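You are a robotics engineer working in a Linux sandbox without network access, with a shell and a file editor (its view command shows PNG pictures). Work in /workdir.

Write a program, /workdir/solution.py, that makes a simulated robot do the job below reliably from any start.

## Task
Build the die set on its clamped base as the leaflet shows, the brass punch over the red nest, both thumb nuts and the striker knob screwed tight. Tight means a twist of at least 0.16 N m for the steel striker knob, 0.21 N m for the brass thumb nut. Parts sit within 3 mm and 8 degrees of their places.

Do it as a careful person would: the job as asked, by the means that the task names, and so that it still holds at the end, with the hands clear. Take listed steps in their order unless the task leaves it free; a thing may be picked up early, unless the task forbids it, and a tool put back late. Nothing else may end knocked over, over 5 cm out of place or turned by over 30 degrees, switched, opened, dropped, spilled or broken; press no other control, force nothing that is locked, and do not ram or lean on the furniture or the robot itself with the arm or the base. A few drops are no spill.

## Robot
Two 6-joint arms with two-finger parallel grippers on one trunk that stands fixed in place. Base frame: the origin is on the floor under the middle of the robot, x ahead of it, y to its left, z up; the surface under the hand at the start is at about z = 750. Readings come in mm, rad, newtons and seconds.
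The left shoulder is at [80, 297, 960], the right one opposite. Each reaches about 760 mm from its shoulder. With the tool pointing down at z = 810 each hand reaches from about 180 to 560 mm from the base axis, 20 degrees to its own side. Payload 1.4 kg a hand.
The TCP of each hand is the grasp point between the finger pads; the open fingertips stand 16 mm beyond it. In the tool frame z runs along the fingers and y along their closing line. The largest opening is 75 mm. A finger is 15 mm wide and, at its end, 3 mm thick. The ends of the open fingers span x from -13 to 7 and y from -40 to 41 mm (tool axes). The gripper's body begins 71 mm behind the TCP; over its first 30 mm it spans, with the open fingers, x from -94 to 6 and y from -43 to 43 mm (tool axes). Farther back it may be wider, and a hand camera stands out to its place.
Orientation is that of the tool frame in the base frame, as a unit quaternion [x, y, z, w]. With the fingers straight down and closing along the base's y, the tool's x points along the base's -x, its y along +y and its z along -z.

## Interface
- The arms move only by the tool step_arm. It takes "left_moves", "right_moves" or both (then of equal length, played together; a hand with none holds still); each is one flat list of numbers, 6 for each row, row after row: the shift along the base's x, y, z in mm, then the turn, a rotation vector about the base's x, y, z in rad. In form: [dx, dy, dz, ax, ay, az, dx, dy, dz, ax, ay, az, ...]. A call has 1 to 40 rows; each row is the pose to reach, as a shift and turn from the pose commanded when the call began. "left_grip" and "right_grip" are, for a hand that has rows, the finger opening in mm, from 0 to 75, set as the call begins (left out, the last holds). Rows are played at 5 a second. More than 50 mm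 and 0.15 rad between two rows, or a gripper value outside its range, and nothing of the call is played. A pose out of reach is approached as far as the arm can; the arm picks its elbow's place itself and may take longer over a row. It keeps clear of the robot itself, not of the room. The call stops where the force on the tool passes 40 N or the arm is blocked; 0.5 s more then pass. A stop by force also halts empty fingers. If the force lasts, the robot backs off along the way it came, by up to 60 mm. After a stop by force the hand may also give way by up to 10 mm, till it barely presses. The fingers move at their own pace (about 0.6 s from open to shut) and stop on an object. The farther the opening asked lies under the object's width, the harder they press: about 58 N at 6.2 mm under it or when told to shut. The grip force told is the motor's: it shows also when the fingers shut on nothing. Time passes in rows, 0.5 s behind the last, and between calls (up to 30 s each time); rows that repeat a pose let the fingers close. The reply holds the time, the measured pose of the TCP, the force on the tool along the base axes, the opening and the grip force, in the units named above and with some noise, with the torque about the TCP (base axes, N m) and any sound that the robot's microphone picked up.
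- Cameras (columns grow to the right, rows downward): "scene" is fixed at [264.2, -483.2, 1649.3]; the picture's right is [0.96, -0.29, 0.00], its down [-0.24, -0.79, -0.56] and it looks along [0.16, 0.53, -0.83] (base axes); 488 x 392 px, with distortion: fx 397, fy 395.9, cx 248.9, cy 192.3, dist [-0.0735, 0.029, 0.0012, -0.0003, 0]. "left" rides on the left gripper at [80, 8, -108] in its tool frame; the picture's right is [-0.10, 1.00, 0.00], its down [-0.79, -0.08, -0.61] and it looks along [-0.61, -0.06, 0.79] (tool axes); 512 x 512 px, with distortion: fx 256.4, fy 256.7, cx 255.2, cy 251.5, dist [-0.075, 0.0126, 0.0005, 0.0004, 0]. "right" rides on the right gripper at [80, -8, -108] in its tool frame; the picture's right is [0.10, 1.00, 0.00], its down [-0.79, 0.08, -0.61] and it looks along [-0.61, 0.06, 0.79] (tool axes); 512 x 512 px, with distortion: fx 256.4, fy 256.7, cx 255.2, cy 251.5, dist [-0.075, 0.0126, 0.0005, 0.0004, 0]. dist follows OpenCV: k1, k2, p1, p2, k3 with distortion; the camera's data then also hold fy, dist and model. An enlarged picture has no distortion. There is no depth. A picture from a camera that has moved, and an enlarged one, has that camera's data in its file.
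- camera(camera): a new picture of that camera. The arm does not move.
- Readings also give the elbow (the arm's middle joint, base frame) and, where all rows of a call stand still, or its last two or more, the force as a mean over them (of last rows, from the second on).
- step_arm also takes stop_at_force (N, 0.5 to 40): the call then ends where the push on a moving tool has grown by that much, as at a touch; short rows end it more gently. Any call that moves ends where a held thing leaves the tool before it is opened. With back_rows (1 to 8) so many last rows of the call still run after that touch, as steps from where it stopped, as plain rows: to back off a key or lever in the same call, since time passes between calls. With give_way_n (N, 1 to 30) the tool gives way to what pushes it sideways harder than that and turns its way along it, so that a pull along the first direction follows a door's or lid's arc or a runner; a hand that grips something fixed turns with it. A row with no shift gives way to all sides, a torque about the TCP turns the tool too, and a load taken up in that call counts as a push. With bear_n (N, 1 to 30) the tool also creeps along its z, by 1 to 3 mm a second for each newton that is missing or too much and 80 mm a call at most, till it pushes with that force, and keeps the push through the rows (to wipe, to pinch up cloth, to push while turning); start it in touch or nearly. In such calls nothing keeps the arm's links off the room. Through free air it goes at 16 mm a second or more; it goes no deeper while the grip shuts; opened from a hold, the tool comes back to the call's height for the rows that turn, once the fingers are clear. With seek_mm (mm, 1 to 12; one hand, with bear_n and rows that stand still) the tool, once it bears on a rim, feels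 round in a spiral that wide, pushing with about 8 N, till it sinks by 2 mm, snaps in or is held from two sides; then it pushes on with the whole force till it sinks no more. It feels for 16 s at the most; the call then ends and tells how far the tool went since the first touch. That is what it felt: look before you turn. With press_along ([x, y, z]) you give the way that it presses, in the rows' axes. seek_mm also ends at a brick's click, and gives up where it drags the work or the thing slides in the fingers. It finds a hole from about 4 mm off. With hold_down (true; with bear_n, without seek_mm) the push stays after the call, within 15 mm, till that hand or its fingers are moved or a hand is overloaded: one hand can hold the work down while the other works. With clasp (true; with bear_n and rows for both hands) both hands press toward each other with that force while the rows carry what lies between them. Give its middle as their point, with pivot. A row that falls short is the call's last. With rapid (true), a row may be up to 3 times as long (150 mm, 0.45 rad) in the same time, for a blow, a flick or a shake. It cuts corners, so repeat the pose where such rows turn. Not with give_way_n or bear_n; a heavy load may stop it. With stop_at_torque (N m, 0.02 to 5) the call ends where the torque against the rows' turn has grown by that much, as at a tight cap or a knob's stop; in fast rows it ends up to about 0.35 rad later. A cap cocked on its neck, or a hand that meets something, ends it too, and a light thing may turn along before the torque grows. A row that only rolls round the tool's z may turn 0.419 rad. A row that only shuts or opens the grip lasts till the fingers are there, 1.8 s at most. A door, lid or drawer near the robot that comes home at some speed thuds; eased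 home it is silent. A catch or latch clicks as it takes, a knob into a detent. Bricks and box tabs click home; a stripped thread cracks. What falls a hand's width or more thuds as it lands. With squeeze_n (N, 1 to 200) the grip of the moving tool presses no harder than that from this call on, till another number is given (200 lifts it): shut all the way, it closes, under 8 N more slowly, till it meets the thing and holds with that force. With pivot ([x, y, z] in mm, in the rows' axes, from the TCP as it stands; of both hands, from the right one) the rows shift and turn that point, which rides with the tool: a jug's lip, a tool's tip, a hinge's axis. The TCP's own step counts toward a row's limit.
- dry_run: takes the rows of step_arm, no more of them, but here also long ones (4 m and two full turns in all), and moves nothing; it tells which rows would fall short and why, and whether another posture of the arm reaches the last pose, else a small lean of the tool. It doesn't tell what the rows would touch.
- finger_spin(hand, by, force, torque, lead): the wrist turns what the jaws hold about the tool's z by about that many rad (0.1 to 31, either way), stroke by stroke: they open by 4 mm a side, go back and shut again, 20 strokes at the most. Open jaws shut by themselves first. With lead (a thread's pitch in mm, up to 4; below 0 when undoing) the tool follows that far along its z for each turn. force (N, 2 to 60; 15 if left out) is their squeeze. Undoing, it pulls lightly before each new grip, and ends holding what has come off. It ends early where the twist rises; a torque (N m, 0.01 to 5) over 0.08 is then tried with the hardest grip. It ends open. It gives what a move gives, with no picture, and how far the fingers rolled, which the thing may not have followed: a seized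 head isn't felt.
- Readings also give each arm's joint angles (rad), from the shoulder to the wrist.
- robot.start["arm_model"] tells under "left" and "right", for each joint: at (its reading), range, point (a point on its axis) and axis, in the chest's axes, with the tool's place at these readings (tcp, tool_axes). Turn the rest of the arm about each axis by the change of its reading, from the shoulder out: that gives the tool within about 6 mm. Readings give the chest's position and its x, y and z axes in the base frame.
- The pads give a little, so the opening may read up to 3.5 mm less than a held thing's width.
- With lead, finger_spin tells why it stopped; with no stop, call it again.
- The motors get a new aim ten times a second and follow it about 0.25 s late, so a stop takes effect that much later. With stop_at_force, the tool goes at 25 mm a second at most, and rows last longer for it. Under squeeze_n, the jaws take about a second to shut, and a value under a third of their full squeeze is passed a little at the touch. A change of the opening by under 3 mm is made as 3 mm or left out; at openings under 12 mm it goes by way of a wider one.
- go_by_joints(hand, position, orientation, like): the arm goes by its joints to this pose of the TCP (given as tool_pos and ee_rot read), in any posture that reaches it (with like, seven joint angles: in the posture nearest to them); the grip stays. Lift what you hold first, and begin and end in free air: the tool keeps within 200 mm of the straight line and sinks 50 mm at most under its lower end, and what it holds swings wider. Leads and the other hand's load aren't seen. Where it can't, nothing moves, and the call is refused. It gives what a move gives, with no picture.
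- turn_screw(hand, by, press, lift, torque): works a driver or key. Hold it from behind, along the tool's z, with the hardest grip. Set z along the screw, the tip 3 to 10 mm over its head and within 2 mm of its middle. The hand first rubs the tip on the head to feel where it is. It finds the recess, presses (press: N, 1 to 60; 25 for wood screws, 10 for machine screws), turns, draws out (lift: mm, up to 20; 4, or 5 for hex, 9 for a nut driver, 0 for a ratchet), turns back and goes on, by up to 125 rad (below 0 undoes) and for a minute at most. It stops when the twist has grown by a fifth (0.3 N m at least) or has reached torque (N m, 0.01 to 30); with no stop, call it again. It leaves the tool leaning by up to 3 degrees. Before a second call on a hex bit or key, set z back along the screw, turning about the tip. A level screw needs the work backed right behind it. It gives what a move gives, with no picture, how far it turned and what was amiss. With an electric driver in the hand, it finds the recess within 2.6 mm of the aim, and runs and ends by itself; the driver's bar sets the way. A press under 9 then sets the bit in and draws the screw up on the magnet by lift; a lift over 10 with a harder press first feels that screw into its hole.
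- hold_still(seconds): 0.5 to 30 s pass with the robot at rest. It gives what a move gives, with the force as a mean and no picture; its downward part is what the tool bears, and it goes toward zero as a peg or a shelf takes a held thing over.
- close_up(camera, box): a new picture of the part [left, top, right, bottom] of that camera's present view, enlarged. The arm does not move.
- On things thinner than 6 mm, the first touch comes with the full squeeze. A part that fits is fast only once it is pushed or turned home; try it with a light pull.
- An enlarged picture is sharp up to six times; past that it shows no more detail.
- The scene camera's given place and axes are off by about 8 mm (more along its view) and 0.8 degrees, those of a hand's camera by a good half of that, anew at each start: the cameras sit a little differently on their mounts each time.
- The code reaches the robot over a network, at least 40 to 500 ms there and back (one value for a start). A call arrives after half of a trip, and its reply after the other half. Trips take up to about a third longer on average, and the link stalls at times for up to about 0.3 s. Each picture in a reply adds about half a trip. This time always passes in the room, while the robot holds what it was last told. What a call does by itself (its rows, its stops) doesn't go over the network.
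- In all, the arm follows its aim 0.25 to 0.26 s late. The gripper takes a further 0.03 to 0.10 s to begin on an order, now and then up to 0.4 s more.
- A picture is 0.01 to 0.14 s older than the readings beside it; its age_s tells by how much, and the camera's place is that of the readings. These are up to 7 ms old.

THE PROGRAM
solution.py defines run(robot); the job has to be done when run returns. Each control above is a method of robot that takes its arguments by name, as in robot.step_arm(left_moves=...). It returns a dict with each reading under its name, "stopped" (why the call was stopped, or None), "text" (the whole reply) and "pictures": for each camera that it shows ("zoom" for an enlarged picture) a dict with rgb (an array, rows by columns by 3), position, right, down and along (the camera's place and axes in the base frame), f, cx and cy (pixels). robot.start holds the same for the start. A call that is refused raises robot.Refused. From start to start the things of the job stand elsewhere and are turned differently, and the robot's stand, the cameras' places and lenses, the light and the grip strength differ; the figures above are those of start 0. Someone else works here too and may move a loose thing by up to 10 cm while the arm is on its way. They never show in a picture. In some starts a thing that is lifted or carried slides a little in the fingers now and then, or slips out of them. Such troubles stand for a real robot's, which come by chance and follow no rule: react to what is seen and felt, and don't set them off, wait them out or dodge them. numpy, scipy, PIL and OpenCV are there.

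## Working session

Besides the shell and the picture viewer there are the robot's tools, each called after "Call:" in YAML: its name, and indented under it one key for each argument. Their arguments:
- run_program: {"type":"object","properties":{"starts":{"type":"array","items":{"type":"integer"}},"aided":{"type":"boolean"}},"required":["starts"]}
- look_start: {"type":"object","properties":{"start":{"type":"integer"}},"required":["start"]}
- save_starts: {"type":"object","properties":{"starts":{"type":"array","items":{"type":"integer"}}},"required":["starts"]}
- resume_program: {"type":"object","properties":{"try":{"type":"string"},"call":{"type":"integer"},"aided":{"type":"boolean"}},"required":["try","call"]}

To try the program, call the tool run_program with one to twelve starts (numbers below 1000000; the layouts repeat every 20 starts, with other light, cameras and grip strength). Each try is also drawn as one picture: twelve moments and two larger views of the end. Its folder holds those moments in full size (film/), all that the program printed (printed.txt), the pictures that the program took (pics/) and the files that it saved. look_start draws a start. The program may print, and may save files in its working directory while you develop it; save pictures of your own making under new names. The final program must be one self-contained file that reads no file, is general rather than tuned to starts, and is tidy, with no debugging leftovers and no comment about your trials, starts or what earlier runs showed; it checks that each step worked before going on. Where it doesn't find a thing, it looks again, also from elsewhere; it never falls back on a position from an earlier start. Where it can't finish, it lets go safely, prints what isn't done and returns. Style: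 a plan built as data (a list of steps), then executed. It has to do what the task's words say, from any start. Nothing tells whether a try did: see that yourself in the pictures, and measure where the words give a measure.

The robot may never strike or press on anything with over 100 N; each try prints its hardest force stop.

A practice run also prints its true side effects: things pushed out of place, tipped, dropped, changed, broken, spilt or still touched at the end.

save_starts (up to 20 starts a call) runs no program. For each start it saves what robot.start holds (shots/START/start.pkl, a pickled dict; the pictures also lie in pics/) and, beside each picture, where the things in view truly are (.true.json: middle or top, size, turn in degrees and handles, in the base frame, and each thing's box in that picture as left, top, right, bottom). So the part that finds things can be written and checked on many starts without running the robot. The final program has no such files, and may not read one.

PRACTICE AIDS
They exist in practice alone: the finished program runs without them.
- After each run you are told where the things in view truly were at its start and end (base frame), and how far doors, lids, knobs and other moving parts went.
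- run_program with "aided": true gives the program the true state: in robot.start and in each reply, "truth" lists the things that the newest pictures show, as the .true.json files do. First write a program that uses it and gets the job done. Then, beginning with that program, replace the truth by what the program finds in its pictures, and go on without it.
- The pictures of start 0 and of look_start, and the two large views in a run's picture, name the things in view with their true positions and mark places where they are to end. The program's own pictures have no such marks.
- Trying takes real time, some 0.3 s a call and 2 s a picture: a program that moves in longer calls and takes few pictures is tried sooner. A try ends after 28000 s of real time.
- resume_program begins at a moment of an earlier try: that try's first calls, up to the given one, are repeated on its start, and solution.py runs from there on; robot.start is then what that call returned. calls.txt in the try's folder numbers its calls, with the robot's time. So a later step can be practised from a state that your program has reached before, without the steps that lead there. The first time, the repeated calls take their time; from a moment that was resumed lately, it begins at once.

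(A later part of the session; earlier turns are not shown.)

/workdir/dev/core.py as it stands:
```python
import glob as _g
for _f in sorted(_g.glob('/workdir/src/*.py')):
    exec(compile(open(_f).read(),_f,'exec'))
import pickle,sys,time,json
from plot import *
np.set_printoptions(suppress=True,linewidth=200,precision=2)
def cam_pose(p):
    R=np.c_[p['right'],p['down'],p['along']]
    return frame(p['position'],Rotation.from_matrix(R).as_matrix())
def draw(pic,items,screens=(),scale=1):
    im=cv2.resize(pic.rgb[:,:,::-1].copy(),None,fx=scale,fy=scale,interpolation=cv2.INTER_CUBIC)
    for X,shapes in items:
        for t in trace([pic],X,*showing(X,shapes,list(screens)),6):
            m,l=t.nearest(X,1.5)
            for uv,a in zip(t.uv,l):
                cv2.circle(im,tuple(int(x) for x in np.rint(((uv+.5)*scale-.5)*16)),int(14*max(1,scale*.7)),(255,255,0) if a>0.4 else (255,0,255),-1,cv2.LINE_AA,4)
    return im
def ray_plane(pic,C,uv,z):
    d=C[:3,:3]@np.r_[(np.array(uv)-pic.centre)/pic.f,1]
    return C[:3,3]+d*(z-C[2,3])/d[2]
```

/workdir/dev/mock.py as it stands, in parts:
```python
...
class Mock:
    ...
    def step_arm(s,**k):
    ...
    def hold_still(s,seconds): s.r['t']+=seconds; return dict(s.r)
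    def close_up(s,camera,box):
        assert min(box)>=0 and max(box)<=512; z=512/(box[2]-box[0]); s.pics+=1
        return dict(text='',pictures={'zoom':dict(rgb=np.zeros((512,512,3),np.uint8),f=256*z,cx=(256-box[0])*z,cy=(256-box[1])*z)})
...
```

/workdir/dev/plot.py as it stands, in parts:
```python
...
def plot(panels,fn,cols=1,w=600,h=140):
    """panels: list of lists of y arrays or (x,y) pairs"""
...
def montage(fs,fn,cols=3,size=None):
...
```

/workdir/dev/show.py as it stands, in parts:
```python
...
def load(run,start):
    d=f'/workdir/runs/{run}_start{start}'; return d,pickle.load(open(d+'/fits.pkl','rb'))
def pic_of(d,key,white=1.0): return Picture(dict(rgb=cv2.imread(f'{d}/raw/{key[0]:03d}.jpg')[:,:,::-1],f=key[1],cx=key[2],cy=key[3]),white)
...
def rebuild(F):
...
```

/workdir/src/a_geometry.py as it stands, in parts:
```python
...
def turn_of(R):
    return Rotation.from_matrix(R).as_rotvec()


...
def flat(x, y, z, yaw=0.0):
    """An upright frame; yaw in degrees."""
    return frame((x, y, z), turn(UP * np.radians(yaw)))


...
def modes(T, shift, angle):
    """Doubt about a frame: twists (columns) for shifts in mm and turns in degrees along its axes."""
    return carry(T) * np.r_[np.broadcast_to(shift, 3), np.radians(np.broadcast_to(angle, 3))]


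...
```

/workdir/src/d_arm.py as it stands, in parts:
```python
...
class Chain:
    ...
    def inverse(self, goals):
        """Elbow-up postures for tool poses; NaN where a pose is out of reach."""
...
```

View /workdir/tmp/m.png

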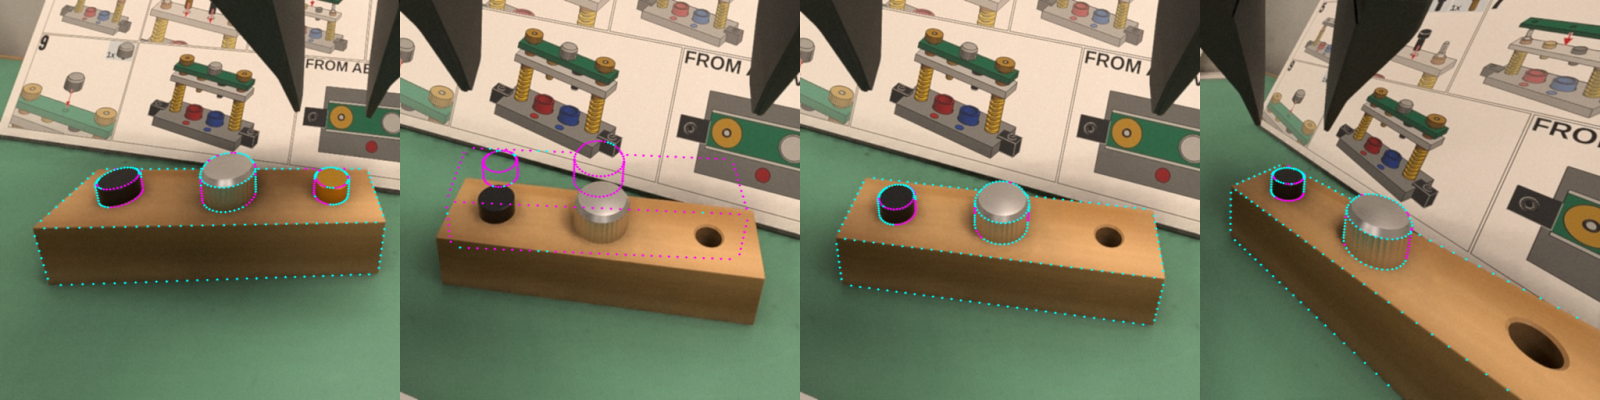

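```bash
cd /workdir/dev; python3 - <<'EOF'
from show import *
R=pickle.load(open('/workdir/runs/018_start55/rep.pkl','rb'))
for i in (323,324,334,335):
    n,k,r=R[i]; print(i+1,n,k.get('box'),r.get('right_tool_pos'),r.get('right_joint angles'),r.get('right_ee_rot'),[(t['name'][:8],t['centre'],t.get('box')) for t in r.get('truth',[]) if 'punch' in t['name'] and n=='close_up'])
d,FS=load('018','55')
for k in (128,132): F=FS[k]; print(F['pics'],F['q'],F['X0'][:3,3],F['X'][:3,3])
for i in range(321,324): print(np.array(R[i][1]['right_moves']).reshape(-1,6)[-3:])
EOF
sed -n 322,328p ../runs/018_start55/calls.txt | cut -c1-150
```

```text
324 step_arm None [625.4, -101.0, 836.1] [0.267, 1.094, 0.0, 0.812, 0.686, 1.175, -0.572] [-0.434, 0.84, 0.147, 0.292] []
325 close_up [0, 0, 330, 330] None None None [('silver p', [484.0, -91.0, 842.0], None), ('brass pu', [484.0, -67.0, 839.0], None), ('black pu', [626.0, -92.0, 775.0], None), ('punch bl', [638.0, -146.0, 767.0], None)]
335 step_arm None [622.3, -100.3, 836.1] [0.271, 1.084, 0.0, 0.829, 0.686, 1.175, -0.585] [-0.44, 0.837, 0.146, 0.289] []
336 close_up [0, 0, 330, 330] None None None [('silver p', [484.0, -91.0, 842.0], None), ('brass pu', [484.0, -67.0, 839.0], None), ('black pu', [626.0, -92.0, 775.0], None), ('punch bl', [638.0, -146.0, 767.0], None)]
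[(129, 357.0, np.float64(399.7), np.float64(393.8))] [ 0.27  1.09  0.81  0.69  1.17 -0.57] [ -38.67 -104.33  129.24] [-42.88 -98.18 143.11]
[(134, 357.0, np.float64(399.7), np.float64(393.8))] [ 0.27  1.08  0.83  0.69  1.17 -0.59] [ -37.98 -106.55  129.23] [ -37.34 -101.77  133.63]
[[-0.29  0.42  9.36  0.    0.    0.  ]
 [-0.32  0.39 19.47  0.    0.    0.  ]
 [-0.32  0.39 19.47  0.    0.    0.  ]]
[[143.41 -32.    -6.8    0.07  -0.05   1.08]
 [144.53 -32.73  -6.79   0.07  -0.05   1.09]
 [144.53 -32.73  -6.79   0.07  -0.05   1.09]]
[[  3.8    1.02 -52.41   0.01  -0.02   0.  ]
 [  3.96  -1.85 -68.58  -0.01  -0.02  -0.01]
 [  3.96  -1.85 -68.58  -0.01  -0.02  -0.01]]
322 445.2 s step_arm
323 449.3 s step_arm
324 450.9 s step_arm
325 451.1 s close_up
326 452.4 s step_arm
327 453.4 s step_arm
328 454.9 s step_arm
```

```bash
cd /workdir/dev; python3 show.py 018 55 400 r129 r134 132! 128!
```

```text
(no output)
```

View /workdir/tmp/m.png

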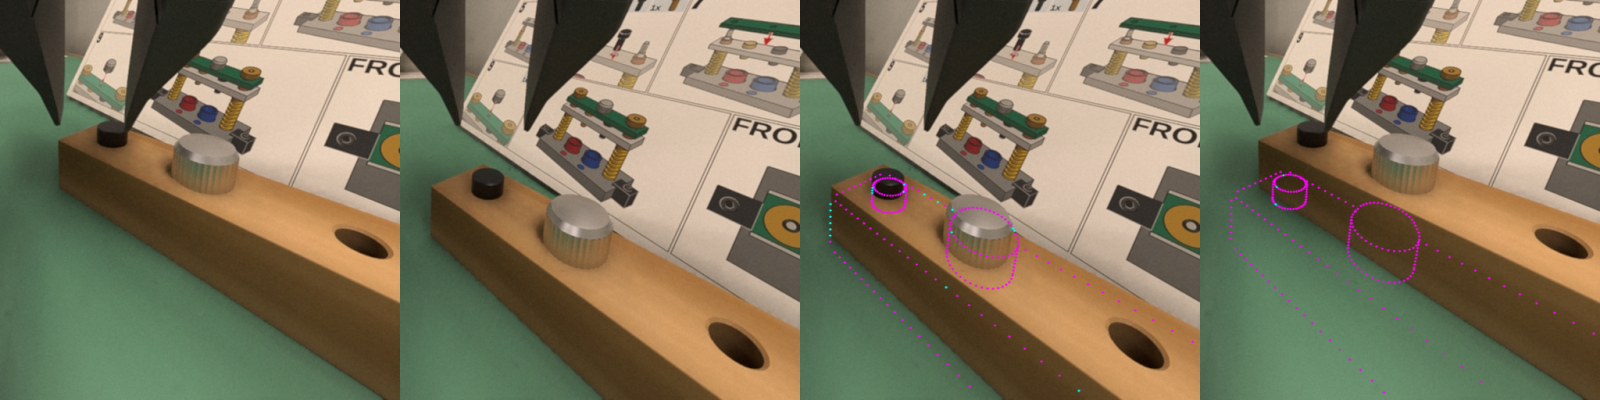

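```bash
cd /workdir/dev; python3 - <<'EOF'
from show import *
R=pickle.load(open('/workdir/runs/018_start55/rep.pkl','rb'))
for i in (322,323,325,326,333,334,336):
    n,k,r=R[i]; print(i+1,n,len(k['right_moves'])//6,r['t'],r.get('right_tool_pos'),r.get('right_joint angles'),r.get('right_ft_force'),r['right_moment'],r['right_elbow'])
for i in (69,71): n,k,r=R[i]; print(i+1,r['t'],r.get('left_tool_pos'),r.get('left_joint angles'))
for i in (323,334): print(np.array(R[i][1]['right_moves']).reshape(-1,6))
EOF
ls ../runs/018_start55/pics | wc -l; ls ../runs/018_start55/pics | sed -n '1,3p;$p'; ls ../runs/018_start55/pics | grep -E "^(130|129|325|135)"
```

```text
323 step_arm 17 449.3 [625.6, -100.7, 910.0] [0.269, 1.161, 0.0, 0.386, 1.042, 1.175, -0.572] [2.8, 0.9, -0.5] [-0.02, 0.03, -0.07] [313.1, -230.9, 1065.1]
324 step_arm 5 450.9 [625.4, -101.0, 836.1] [0.267, 1.094, 0.0, 0.812, 0.686, 1.175, -0.572] [-10.7, -1.1, -0.2] [0.05, 0.08, -0.02] [306.0, -232.9, 1081.1]
870
000_left.json
000_left.png
000_right.json
999_zoom.png
1290_zoom.json
1290_zoom.png
1291_zoom.json
1291_zoom.png
1297_zoom.json
1297_zoom.png
1298_zoom.json
1298_zoom.png
1304_zoom.json
1304_zoom.png
1305_zoom.json
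1305_zoom.png
130_zoom.json
130_zoom.png
1353_zoom.json
1353_zoom.png
1354_zoom.json
1354_zoom.png
325_zoom.json
325_zoom.pngTraceback (most recent call last):
  File "<stdin>", line 4, in <module>
KeyError: 'right_moves'
```

```bash
cd /workdir/dev; python3 - <<'EOF'
from show import *
R=pickle.load(open('/workdir/runs/018_start55/rep.pkl','rb'))
for i in (325,326,333,334,336):
    n,k,r=R[i]; print(i+1,n,r['t'],r.get('right_tool_pos'),r.get('right_joint angles'),r.get('right_ft_force'))
for i in (69,71): n,k,r=R[i]; print(i+1,r['t'],r.get('left_tool_pos'),r.get('left_joint angles'))
for i in (323,334): print(np.array(R[i][1]['right_moves']).reshape(-1,6)[:,:3].tolist().__repr__()[:0],np.array(R[i][1]['right_moves']).reshape(-1,6)[:,2])
EOF
cat ../runs/018_start55/pics/325_zoom.json; echo; cat ../runs/018_start55/pics/336_zoom.json
```

```text
326 step_arm 452.4 [627.1, -100.9, 837.8] [0.267, 1.094, 0.0, 0.805, 0.684, 1.175, -0.572] [-10.4, -2.6, -0.3]
327 step_arm 453.4 [629.8, -99.6, 839.7] [0.269, 1.103, 0.0, 0.785, 0.688, 1.175, -0.578] [-12.1, -2.7, -0.1]
334 step_arm 463.8 [622.8, -100.0, 905.7] [0.271, 1.11, 0.0, 0.504, 0.979, 1.171, -0.578] [-8.8, -3.0, -1.8]
335 step_arm 465.4 [622.3, -100.3, 836.1] [0.271, 1.084, 0.0, 0.829, 0.686, 1.175, -0.585] [-9.1, -1.9, 0.0]
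{"position": [503.6, -211.6, 942.4], "right": [-0.9891, -0.1445, -0.0297], "down": [-0.094, 0.4621, 0.8819], "along": [-0.1137, 0.875, -0.4706], "f": 375.3, "cx": 206.5, "cy": 408.6, "age_s": 0.04}Traceback (most recent call last):
  File "<stdin>", line 4, in <module>
KeyError: 't'
cat: ../runs/018_start55/pics/336_zoom.json: No such file or directory
```

```bash
cd /workdir/runs/018_start55/pics; grep -l '"f": 357.0' *.json | while read f; do echo $f $(cat $f); done | head; cd /workdir/dev; python3 - <<'EOF'
from show import *
import glob
for n in (40,52,55,43):
    ages=[json.load(open(f)).get('age_s',0) for f in glob.glob(f'/workdir/runs/018_start{n}/pics/*zoom.json')]; print(n,np.percentile(ages,[0,10,50,90,100]))
d,FS=load('018','55'); F=FS[128]; shapes,scr=rebuild(F); pic=pic_of(d,F['pics'][0])
G=FS[132]; X=inv(F['camera'])@G['camera']@G['X']
f=fit([pic],X,shapes,modes(inv(F['mount']),12,4),scr); print(f.share)
true=G['camera']@G['X']@inv(f.pose)@inv(F['mount']); bel=F['camera']@inv(F['mount'])
print(true[:3,3]-bel[:3,3],np.degrees(turn_of(true[:3,:3]@bel[:3,:3].T)))
class R: start=pickle.load(open('/workdir/shots/15/start.pkl','rb'))
a=Arm(R,'right'); print(np.degrees(a.chain.inverse(true)-a.chain.inverse(bel)))
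EOF
```

```text
005_zoom.json {"position": [340.3, 258.8, 1060.3], "right": [0.2719, 0.9623, 0.0091], "down": [0.7095, -0.2068, 0.6736], "along": [0.6501, -0.1767, -0.7391], "f": 357.0, "cx": 250.2, "cy": 192.7, "age_s": 0.023}
024_zoom.json {"position": [341.0, -259.1, 1058.9], "right": [-0.273, 0.962, -0.0109], "down": [0.7084, 0.2086, 0.6743], "along": [0.6509, 0.1764, -0.7384], "f": 357.0, "cx": 261.3, "cy": 192.6, "age_s": 0.048}
363_zoom.json {"position": [557.7, -211.5, 870.9], "right": [-0.8548, 0.5147, -0.067], "down": [0.0714, 0.2444, 0.967], "along": [0.5141, 0.8218, -0.2456], "f": 357.0, "cx": 399.7, "cy": 393.8, "age_s": 0.031}
375_zoom.json {"position": [555.8, -211.2, 871.5], "right": [-0.8613, 0.5032, -0.0699], "down": [0.0685, 0.2513, 0.9655], "along": [0.5035, 0.8268, -0.2509], "f": 357.0, "cx": 399.7, "cy": 393.8, "age_s": 0.029}
40 [0.06 0.07 0.08 0.09 0.1 ]
52 [0.07 0.08 0.09 0.1  0.11]
55 [0.01 0.02 0.03 0.04 0.05]
43 [0.01 0.02 0.03 0.04 0.05]
0.7440008609468813
[-19.6   -1.99 -21.87] [-0.93  3.74  0.37]
[[ 0.3  -0.77  5.14 -0.53 -0.17  0.02]]
```

```bash
cd /workdir/dev; cat > t27.py <<'EOF'
from show import *
run=sys.argv[1]; panels=[]
for n in sys.argv[2:]:
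    d,FS=load(run,n); R=pickle.load(open(d+'/rep.pkl','rb'))
    tr={}
    for r in R:
        for t in r[2].get('truth',[]): tr.setdefault(t['name'],t)
    P={'base':flat(484,-90.3 if int(n)%20==15 else 9.7,750,-90)}
    for a,b in (('peg board','wooden peg board'),('punch block','punch block'),('plate rest','plate rest')):
        if b in tr: P[a]=flat(*tr[b]['centre'][:2],750,tr[b]['yaw'])
    class R0: start=pickle.load(open('/workdir/shots/%d/start.pkl'%(int(n)%20),'rb'))
    for side in ('left','right'):
        a=Arm(R0,side); rows=[]
        for k,F in enumerate(FS[:230]):
            if F['side']==side and F['name'] in P and F['share']>.5:
                o=np.degrees(a.chain.inverse(P[F['name']]@inv(F['X'])@inv(F['mount']))[0]-F['q']); rows.append(np.r_[k,o,F['q']])
        rows=np.array(rows); rows=rows[np.isfinite(rows).all(1)]; rows[:,1:7]-=np.median(rows[:,1:7],0)
        panels.append([rows[:,j] for j in (2,3,4)])
        print(n,side,'sd',rows[:,1:7].std(0))
plot(panels,'/workdir/tmp/m.png',2,700,150)
EOF
python3 t27.py 018 40 52 55 43
```

```text
40 left sd [0.17 0.55 1.04 0.68 0.25 0.27]
40 right sd [0.17 0.63 1.31 1.06 0.32 0.13]
52 left sd [0.14 0.44 0.97 0.85 0.23 0.33]
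52 right sd [0.21 0.79 1.53 0.87 0.24 0.18]
55 left sd [0.18 0.45 0.62 0.55 0.38 0.53]
55 right sd [0.34 1.14 2.4  1.28 0.24 0.31]
43 left sd [0.15 0.71 1.2  0.82 0.24 0.26]
43 right sd [0.15 0.74 1.46 0.9  0.23 0.18]
```

View /workdir/tmp/m.png

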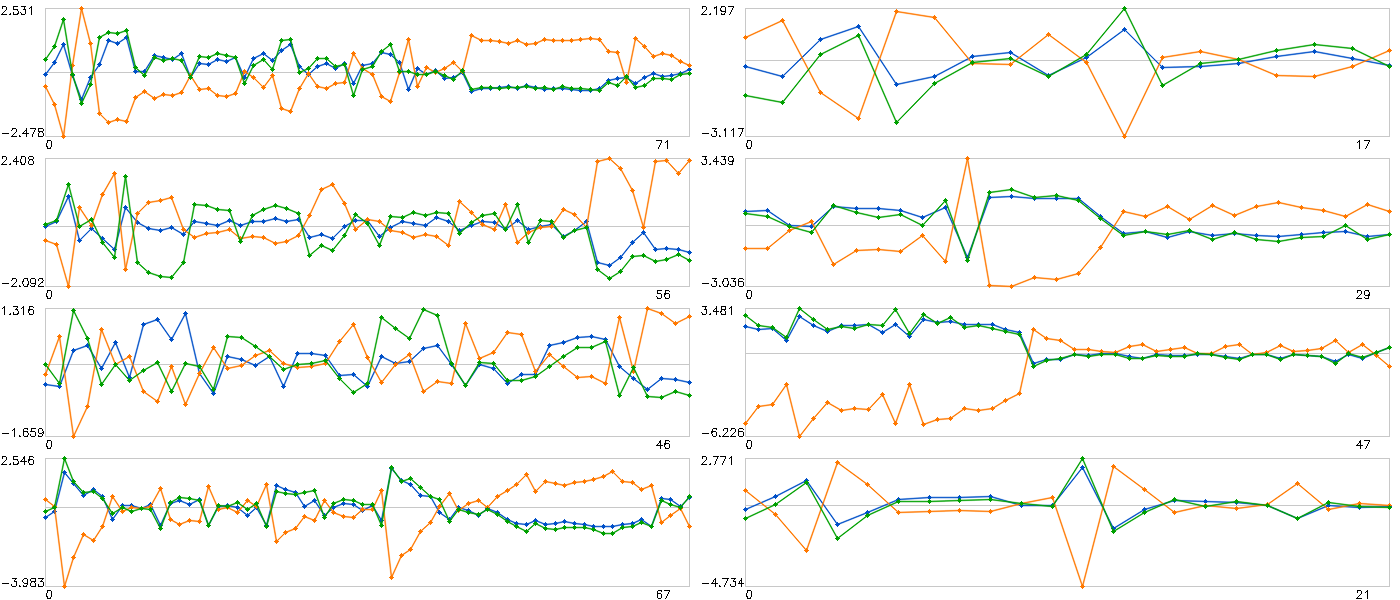

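```bash
cd /workdir; cat > solution.py <<'EOF'
import pickle, numpy as np, cv2
def run(robot):
    R=pickle.load(open('/workdir/runs/018_start55/rep.pkl','rb')); k=R[323][1]; f=open('log.txt','w'); ims=[]
    rows=np.array(k['right_moves']).reshape(-1,6)
    for rep in range(4):
        r=robot.step_arm(**k); print(r['t'],r['right_joint angles'],file=f); L=[]
        for i in range(4):
            z=robot.close_up(camera='right',box=[0,0,330,330])['pictures']['zoom']; L.append(cv2.cvtColor(z['rgb'],cv2.COLOR_RGB2GRAY).astype(np.float32)); cv2.imwrite(f'b{rep}{i}.png',z['rgb'][:,:,::-1])
        r=robot.hold_still(seconds=.5); print(r['t'],r['right_joint angles'],[np.round(cv2.phaseCorrelate(a[:220],L[-1][:220])[0],1).tolist() for a in L[:-1]],file=f)
        robot.step_arm(right_moves=np.outer([.2,.5,.8,1,1,1],-rows[-1]).ravel().tolist())
EOF
```

```text
(no output)
```

Call:
resume_program:
  try: "018_start55"
  call: 323
  aided: true

```text
start 55: the program ran to its end; ended at 472 s after 28 calls; force stops 0; side effects: none; picture: runs/019_start55/film.png
truly, at the start (base frame, mm): silver punch plate middle [433.0, -302.0, 772.0], turned -105.0 degrees; green backing plate middle [515.0, -325.0, 771.0], turned -105.0 degrees; red nest middle [406.0, 114.0, 771.0], turned -89.0 degrees; yellow die spring middle [529.0, 229.0, 789.0], turned -89.0 degrees; bronze bush middle [529.0, 113.0, 774.0], turned -89.0 degrees; brass punch middle [651.0, -199.0, 775.0], turned -77.0 degrees; blue nest middle [405.0, 226.0, 771.0], turned -89.0 degrees; yellow die spring middle [530.0, 171.0, 789.0], turned -89.0 degrees; bronze bush middle [469.0, 112.0, 774.0], turned -89.0 degrees; black punch middle [626.0, -92.0, 775.0], turned -77.0 degrees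; steel striker knob middle [638.0, -145.0, 789.0], turned -77.0 degrees; brass thumb nut middle [467.0, 228.0, 766.0], turned -89.0 degrees; brass thumb nut middle [468.0, 170.0, 766.0], turned -89.0 degrees; wooden peg board middle [466.0, 170.0, 763.0], turned -89.0 degrees; steel weight middle [460.0, 334.0, 759.0], turned -90.0 degrees; plate rest middle [477.0, -314.0, 758.0], turned -105.0 degrees
truly, at the end (base frame, mm): silver punch plate middle [484.0, -91.0, 842.0], turned -90.0 degrees; green backing plate middle [515.0, -325.0, 771.0], turned -105.0 degrees; red nest middle [484.0, -67.0, 772.0], turned 10.0 degrees; yellow die spring middle [484.0, -26.0, 798.0], turned -40.0 degrees; bronze bush middle [484.0, -154.0, 843.0], turned -39.0 degrees; brass punch middle [484.0, -67.0, 839.0], turned -89.0 degrees; blue nest middle [484.0, -114.0, 772.0], turned -70.0 degrees; yellow die spring middle [484.0, -155.0, 798.0], turned -70.0 degrees; bronze bush middle [484.0, -26.0, 843.0], turned -40.0 degrees; black punch middle [626.0, -92.0, 775.0], turned -77.0 degrees; steel striker knob middle [638.0, -145.0, 789.0], turned -77.0 degrees; brass thumb nut middle [467.0, 228.0, 766.0], turned -89.0 degrees; brass thumb nut middle [468.0, 170.0, 766.0], turned -89.0 degrees; punch block middle [638.0, -146.0, 767.0], turned -77.0 degrees; leaflet middle [796.0, -109.0, 883.0], turned -90.0 degrees; steel weight middle [460.0, 334.0, 759.0], turned -90.0 degrees
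```

```bash
cd /workdir; cat runs/019*/log.txt; python3 - <<'EOF'
import cv2,numpy as np
g=lambda f: cv2.imread(f,0).astype(np.float32)[:220]
for r in ('129','134'): print(r,[np.round(cv2.phaseCorrelate(g(f'/workdir/runs/018_start55/raw/{r}.jpg'),g(f'/workdir/runs/019_start55/b{k}0.png'))[0],1).tolist() for k in range(4)],[np.abs(g(f'/workdir/runs/018_start55/raw/{r}.jpg')-g(f'/workdir/runs/019_start55/b{k}{i}.png')).mean().round(1) for k in range(4) for i in (0,3)])
EOF
```

```text
451.0 [0.269, 1.1, 0.0, 0.801, 0.698, 1.178, -0.578]
453.1 [0.267, 1.098, 0.0, 0.803, 0.689, 1.178, -0.578] [[-0.3, -101.8], [-0.5, -62.4], [-2.0, 0.5]]
456.6 [0.269, 1.096, 0.0, 0.798, 0.7, 1.176, -0.578]
458.8 [0.269, 1.098, 0.0, 0.791, 0.698, 1.176, -0.578] [[-0.0, -73.9], [0.6, -24.4], [0.0, 0.5]]
462.3 [0.265, 1.087, 0.0, 0.817, 0.668, 1.175, -0.579]
464.4 [0.265, 1.091, 0.0, 0.812, 0.672, 1.175, -0.579] [[0.3, -109.6], [0.5, -73.4], [-0.1, -27.8]]
468.0 [0.267, 1.107, 0.0, 0.787, 0.707, 1.175, -0.579]
470.1 [0.267, 1.107, 0.0, 0.782, 0.703, 1.175, -0.579] [[-0.2, -73.6], [0.1, -34.8], [0.2, 0.0]]
129 [[7.3, -18.3], [0.0, -104.5], [13.1, -35.8], [14.4, -61.1]] [np.float32(15.3), np.float32(50.7), np.float32(35.6), np.float32(49.0), np.float32(22.8), np.float32(52.3), np.float32(31.0), np.float32(55.2)]
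134 [[-0.1, 95.6], [0.2, 53.0], [-0.0, 83.2], [0.2, 65.3]] [np.float32(46.9), np.float32(13.7), np.float32(36.2), np.float32(22.2), np.float32(42.9), np.float32(29.0), np.float32(43.2), np.float32(25.0)]
```

```bash
cd /workdir/runs/019_start55; for f in $(ls pics/*zoom.json | head -8); do echo $f $(cut -c1-40 $f) $(grep -o '"along[^]]*]' $f) $(grep -o '"age_s.*' $f); done; head -9 calls.txt; tail -8 calls.txt | head -7; cd /workdir/dev; python3 - <<'EOF'
from plot import *
montage([cv2.imread(f'/workdir/runs/019_start55/b2{i}.png')[::-1,::-1].copy() for i in range(4)],'/workdir/tmp/m.png',4,300)
EOF
```

```text
pics/364_zoom.json {"position": [556.9, -212.3, 870.4], "ri "along": [0.5107, 0.8216, -0.2532] "age_s": 0.038}
pics/365_zoom.json {"position": [557.2, -212.2, 870.3], "ri "along": [0.5112, 0.8217, -0.2518] "age_s": 0.042}
pics/366_zoom.json {"position": [557.3, -212.1, 870.4], "ri "along": [0.5114, 0.8217, -0.2517] "age_s": 0.036}
pics/367_zoom.json {"position": [558.7, -211.8, 871.5], "ri "along": [0.513, 0.8222, -0.2469] "age_s": 0.033}
pics/371_zoom.json {"position": [558.1, -211.5, 873.8], "ri "along": [0.5106, 0.8232, -0.2484] "age_s": 0.047}
pics/372_zoom.json {"position": [558.2, -211.5, 873.8], "ri "along": [0.5107, 0.8232, -0.2483] "age_s": 0.031}
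pics/373_zoom.json {"position": [559.0, -211.2, 874.5], "ri "along": [0.5119, 0.8235, -0.2445] "age_s": 0.028}
pics/374_zoom.json {"position": [559.1, -211.2, 874.5], "ri "along": [0.512, 0.8235, -0.2444] "age_s": 0.035}
1 2.5 s step_arm
2 5.2 s step_arm
3 7.7 s step_arm
4 7.8 s close_up
5 8.1 s close_up
6 8.5 s close_up
7 9.0 s close_up
8 9.5 s close_up
9 10.2 s close_up
344 466.3 s step_arm
345 468.0 s step_arm
346 468.1 s close_up
347 468.3 s close_up
348 468.6 s close_up
349 468.8 s close_up
350 470.1 s hold_still
```

View /workdir/tmp/m.png

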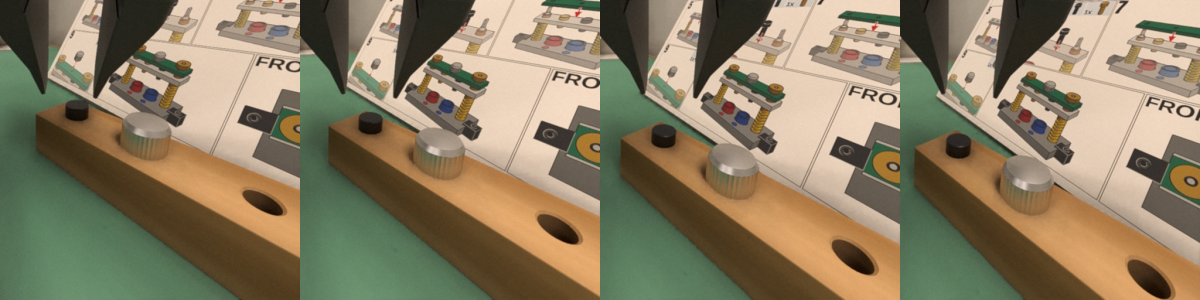

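```bash
cd /workdir; ls; ls src dev runs | head -100; wc -l src/*.py; cat solution.py
```

```text
dev
pics
runs
shots
solution.py
src
start0
tmp
dev:
__pycache__
bundle.py
core.py
dbg.py
e1.py
e2.py
e3.py
e4.py
e5.py
e6.py
e7.py
e8.py
ex.py
kin.py
lg.sh
mock.py
off.py
plot.py
show.py
t1.py
t10.py
t11.py
t12.py
t13.py
t14.py
t15.py
t16.py
t17.py
t18.py
t19.py
t19b.py
t2.py
t20.py
t21.py
t22.py
t23.py
t24.py
t25.py
t26.py
t27.py
t3.py
t4.py
t5.py
t6.py
t7.py
t8.py
t9.py

runs:
002_start2
003_start0
004_start0
005_start0
005_start13
005_start5
005_start8
006_start0
007_start0
008_start0
009_start0
010_start0
011_start0
012_start0
013_start0
014_start0
015_start0
016_start0
017_start21
017_start23
017_start26
017_start28
017_start29
017_start30
017_start31
017_start32
017_start35
017_start37
018_start40
018_start43
018_start52
018_start55
019_start55

src:
a_geometry.py
b_vision.py
c_things.py
d_arm.py
e_scene.py
g_skills.py
h_job.py
i_plan.py
  294 src/a_geometry.py
  214 src/b_vision.py
  154 src/c_things.py
  184 src/d_arm.py
  140 src/e_scene.py
   95 src/g_skills.py
  346 src/h_job.py
   59 src/i_plan.py
 1486 total
import pickle, numpy as np, cv2
def run(robot):
    R=pickle.load(open('/workdir/runs/018_start55/rep.pkl','rb')); k=R[323][1]; f=open('log.txt','w'); ims=[]
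    rows=np.array(k['right_moves']).reshape(-1,6)
    for rep in range(4):
        r=robot.step_arm(**k); print(r['t'],r['right_joint angles'],file=f); L=[]
        for i in range(4):
            z=robot.close_up(camera='right',box=[0,0,330,330])['pictures']['zoom']; L.append(cv2.cvtColor(z['rgb'],cv2.COLOR_RGB2GRAY).astype(np.float32)); cv2.imwrite(f'b{rep}{i}.png',z['rgb'][:,:,::-1])
        r=robot.hold_still(seconds=.5); print(r['t'],r['right_joint angles'],[np.round(cv2.phaseCorrelate(a[:220],L[-1][:220])[0],1).tolist() for a in L[:-1]],file=f)
        robot.step_arm(right_moves=np.outer([.2,.5,.8,1,1,1],-rows[-1]).ravel().tolist())
```

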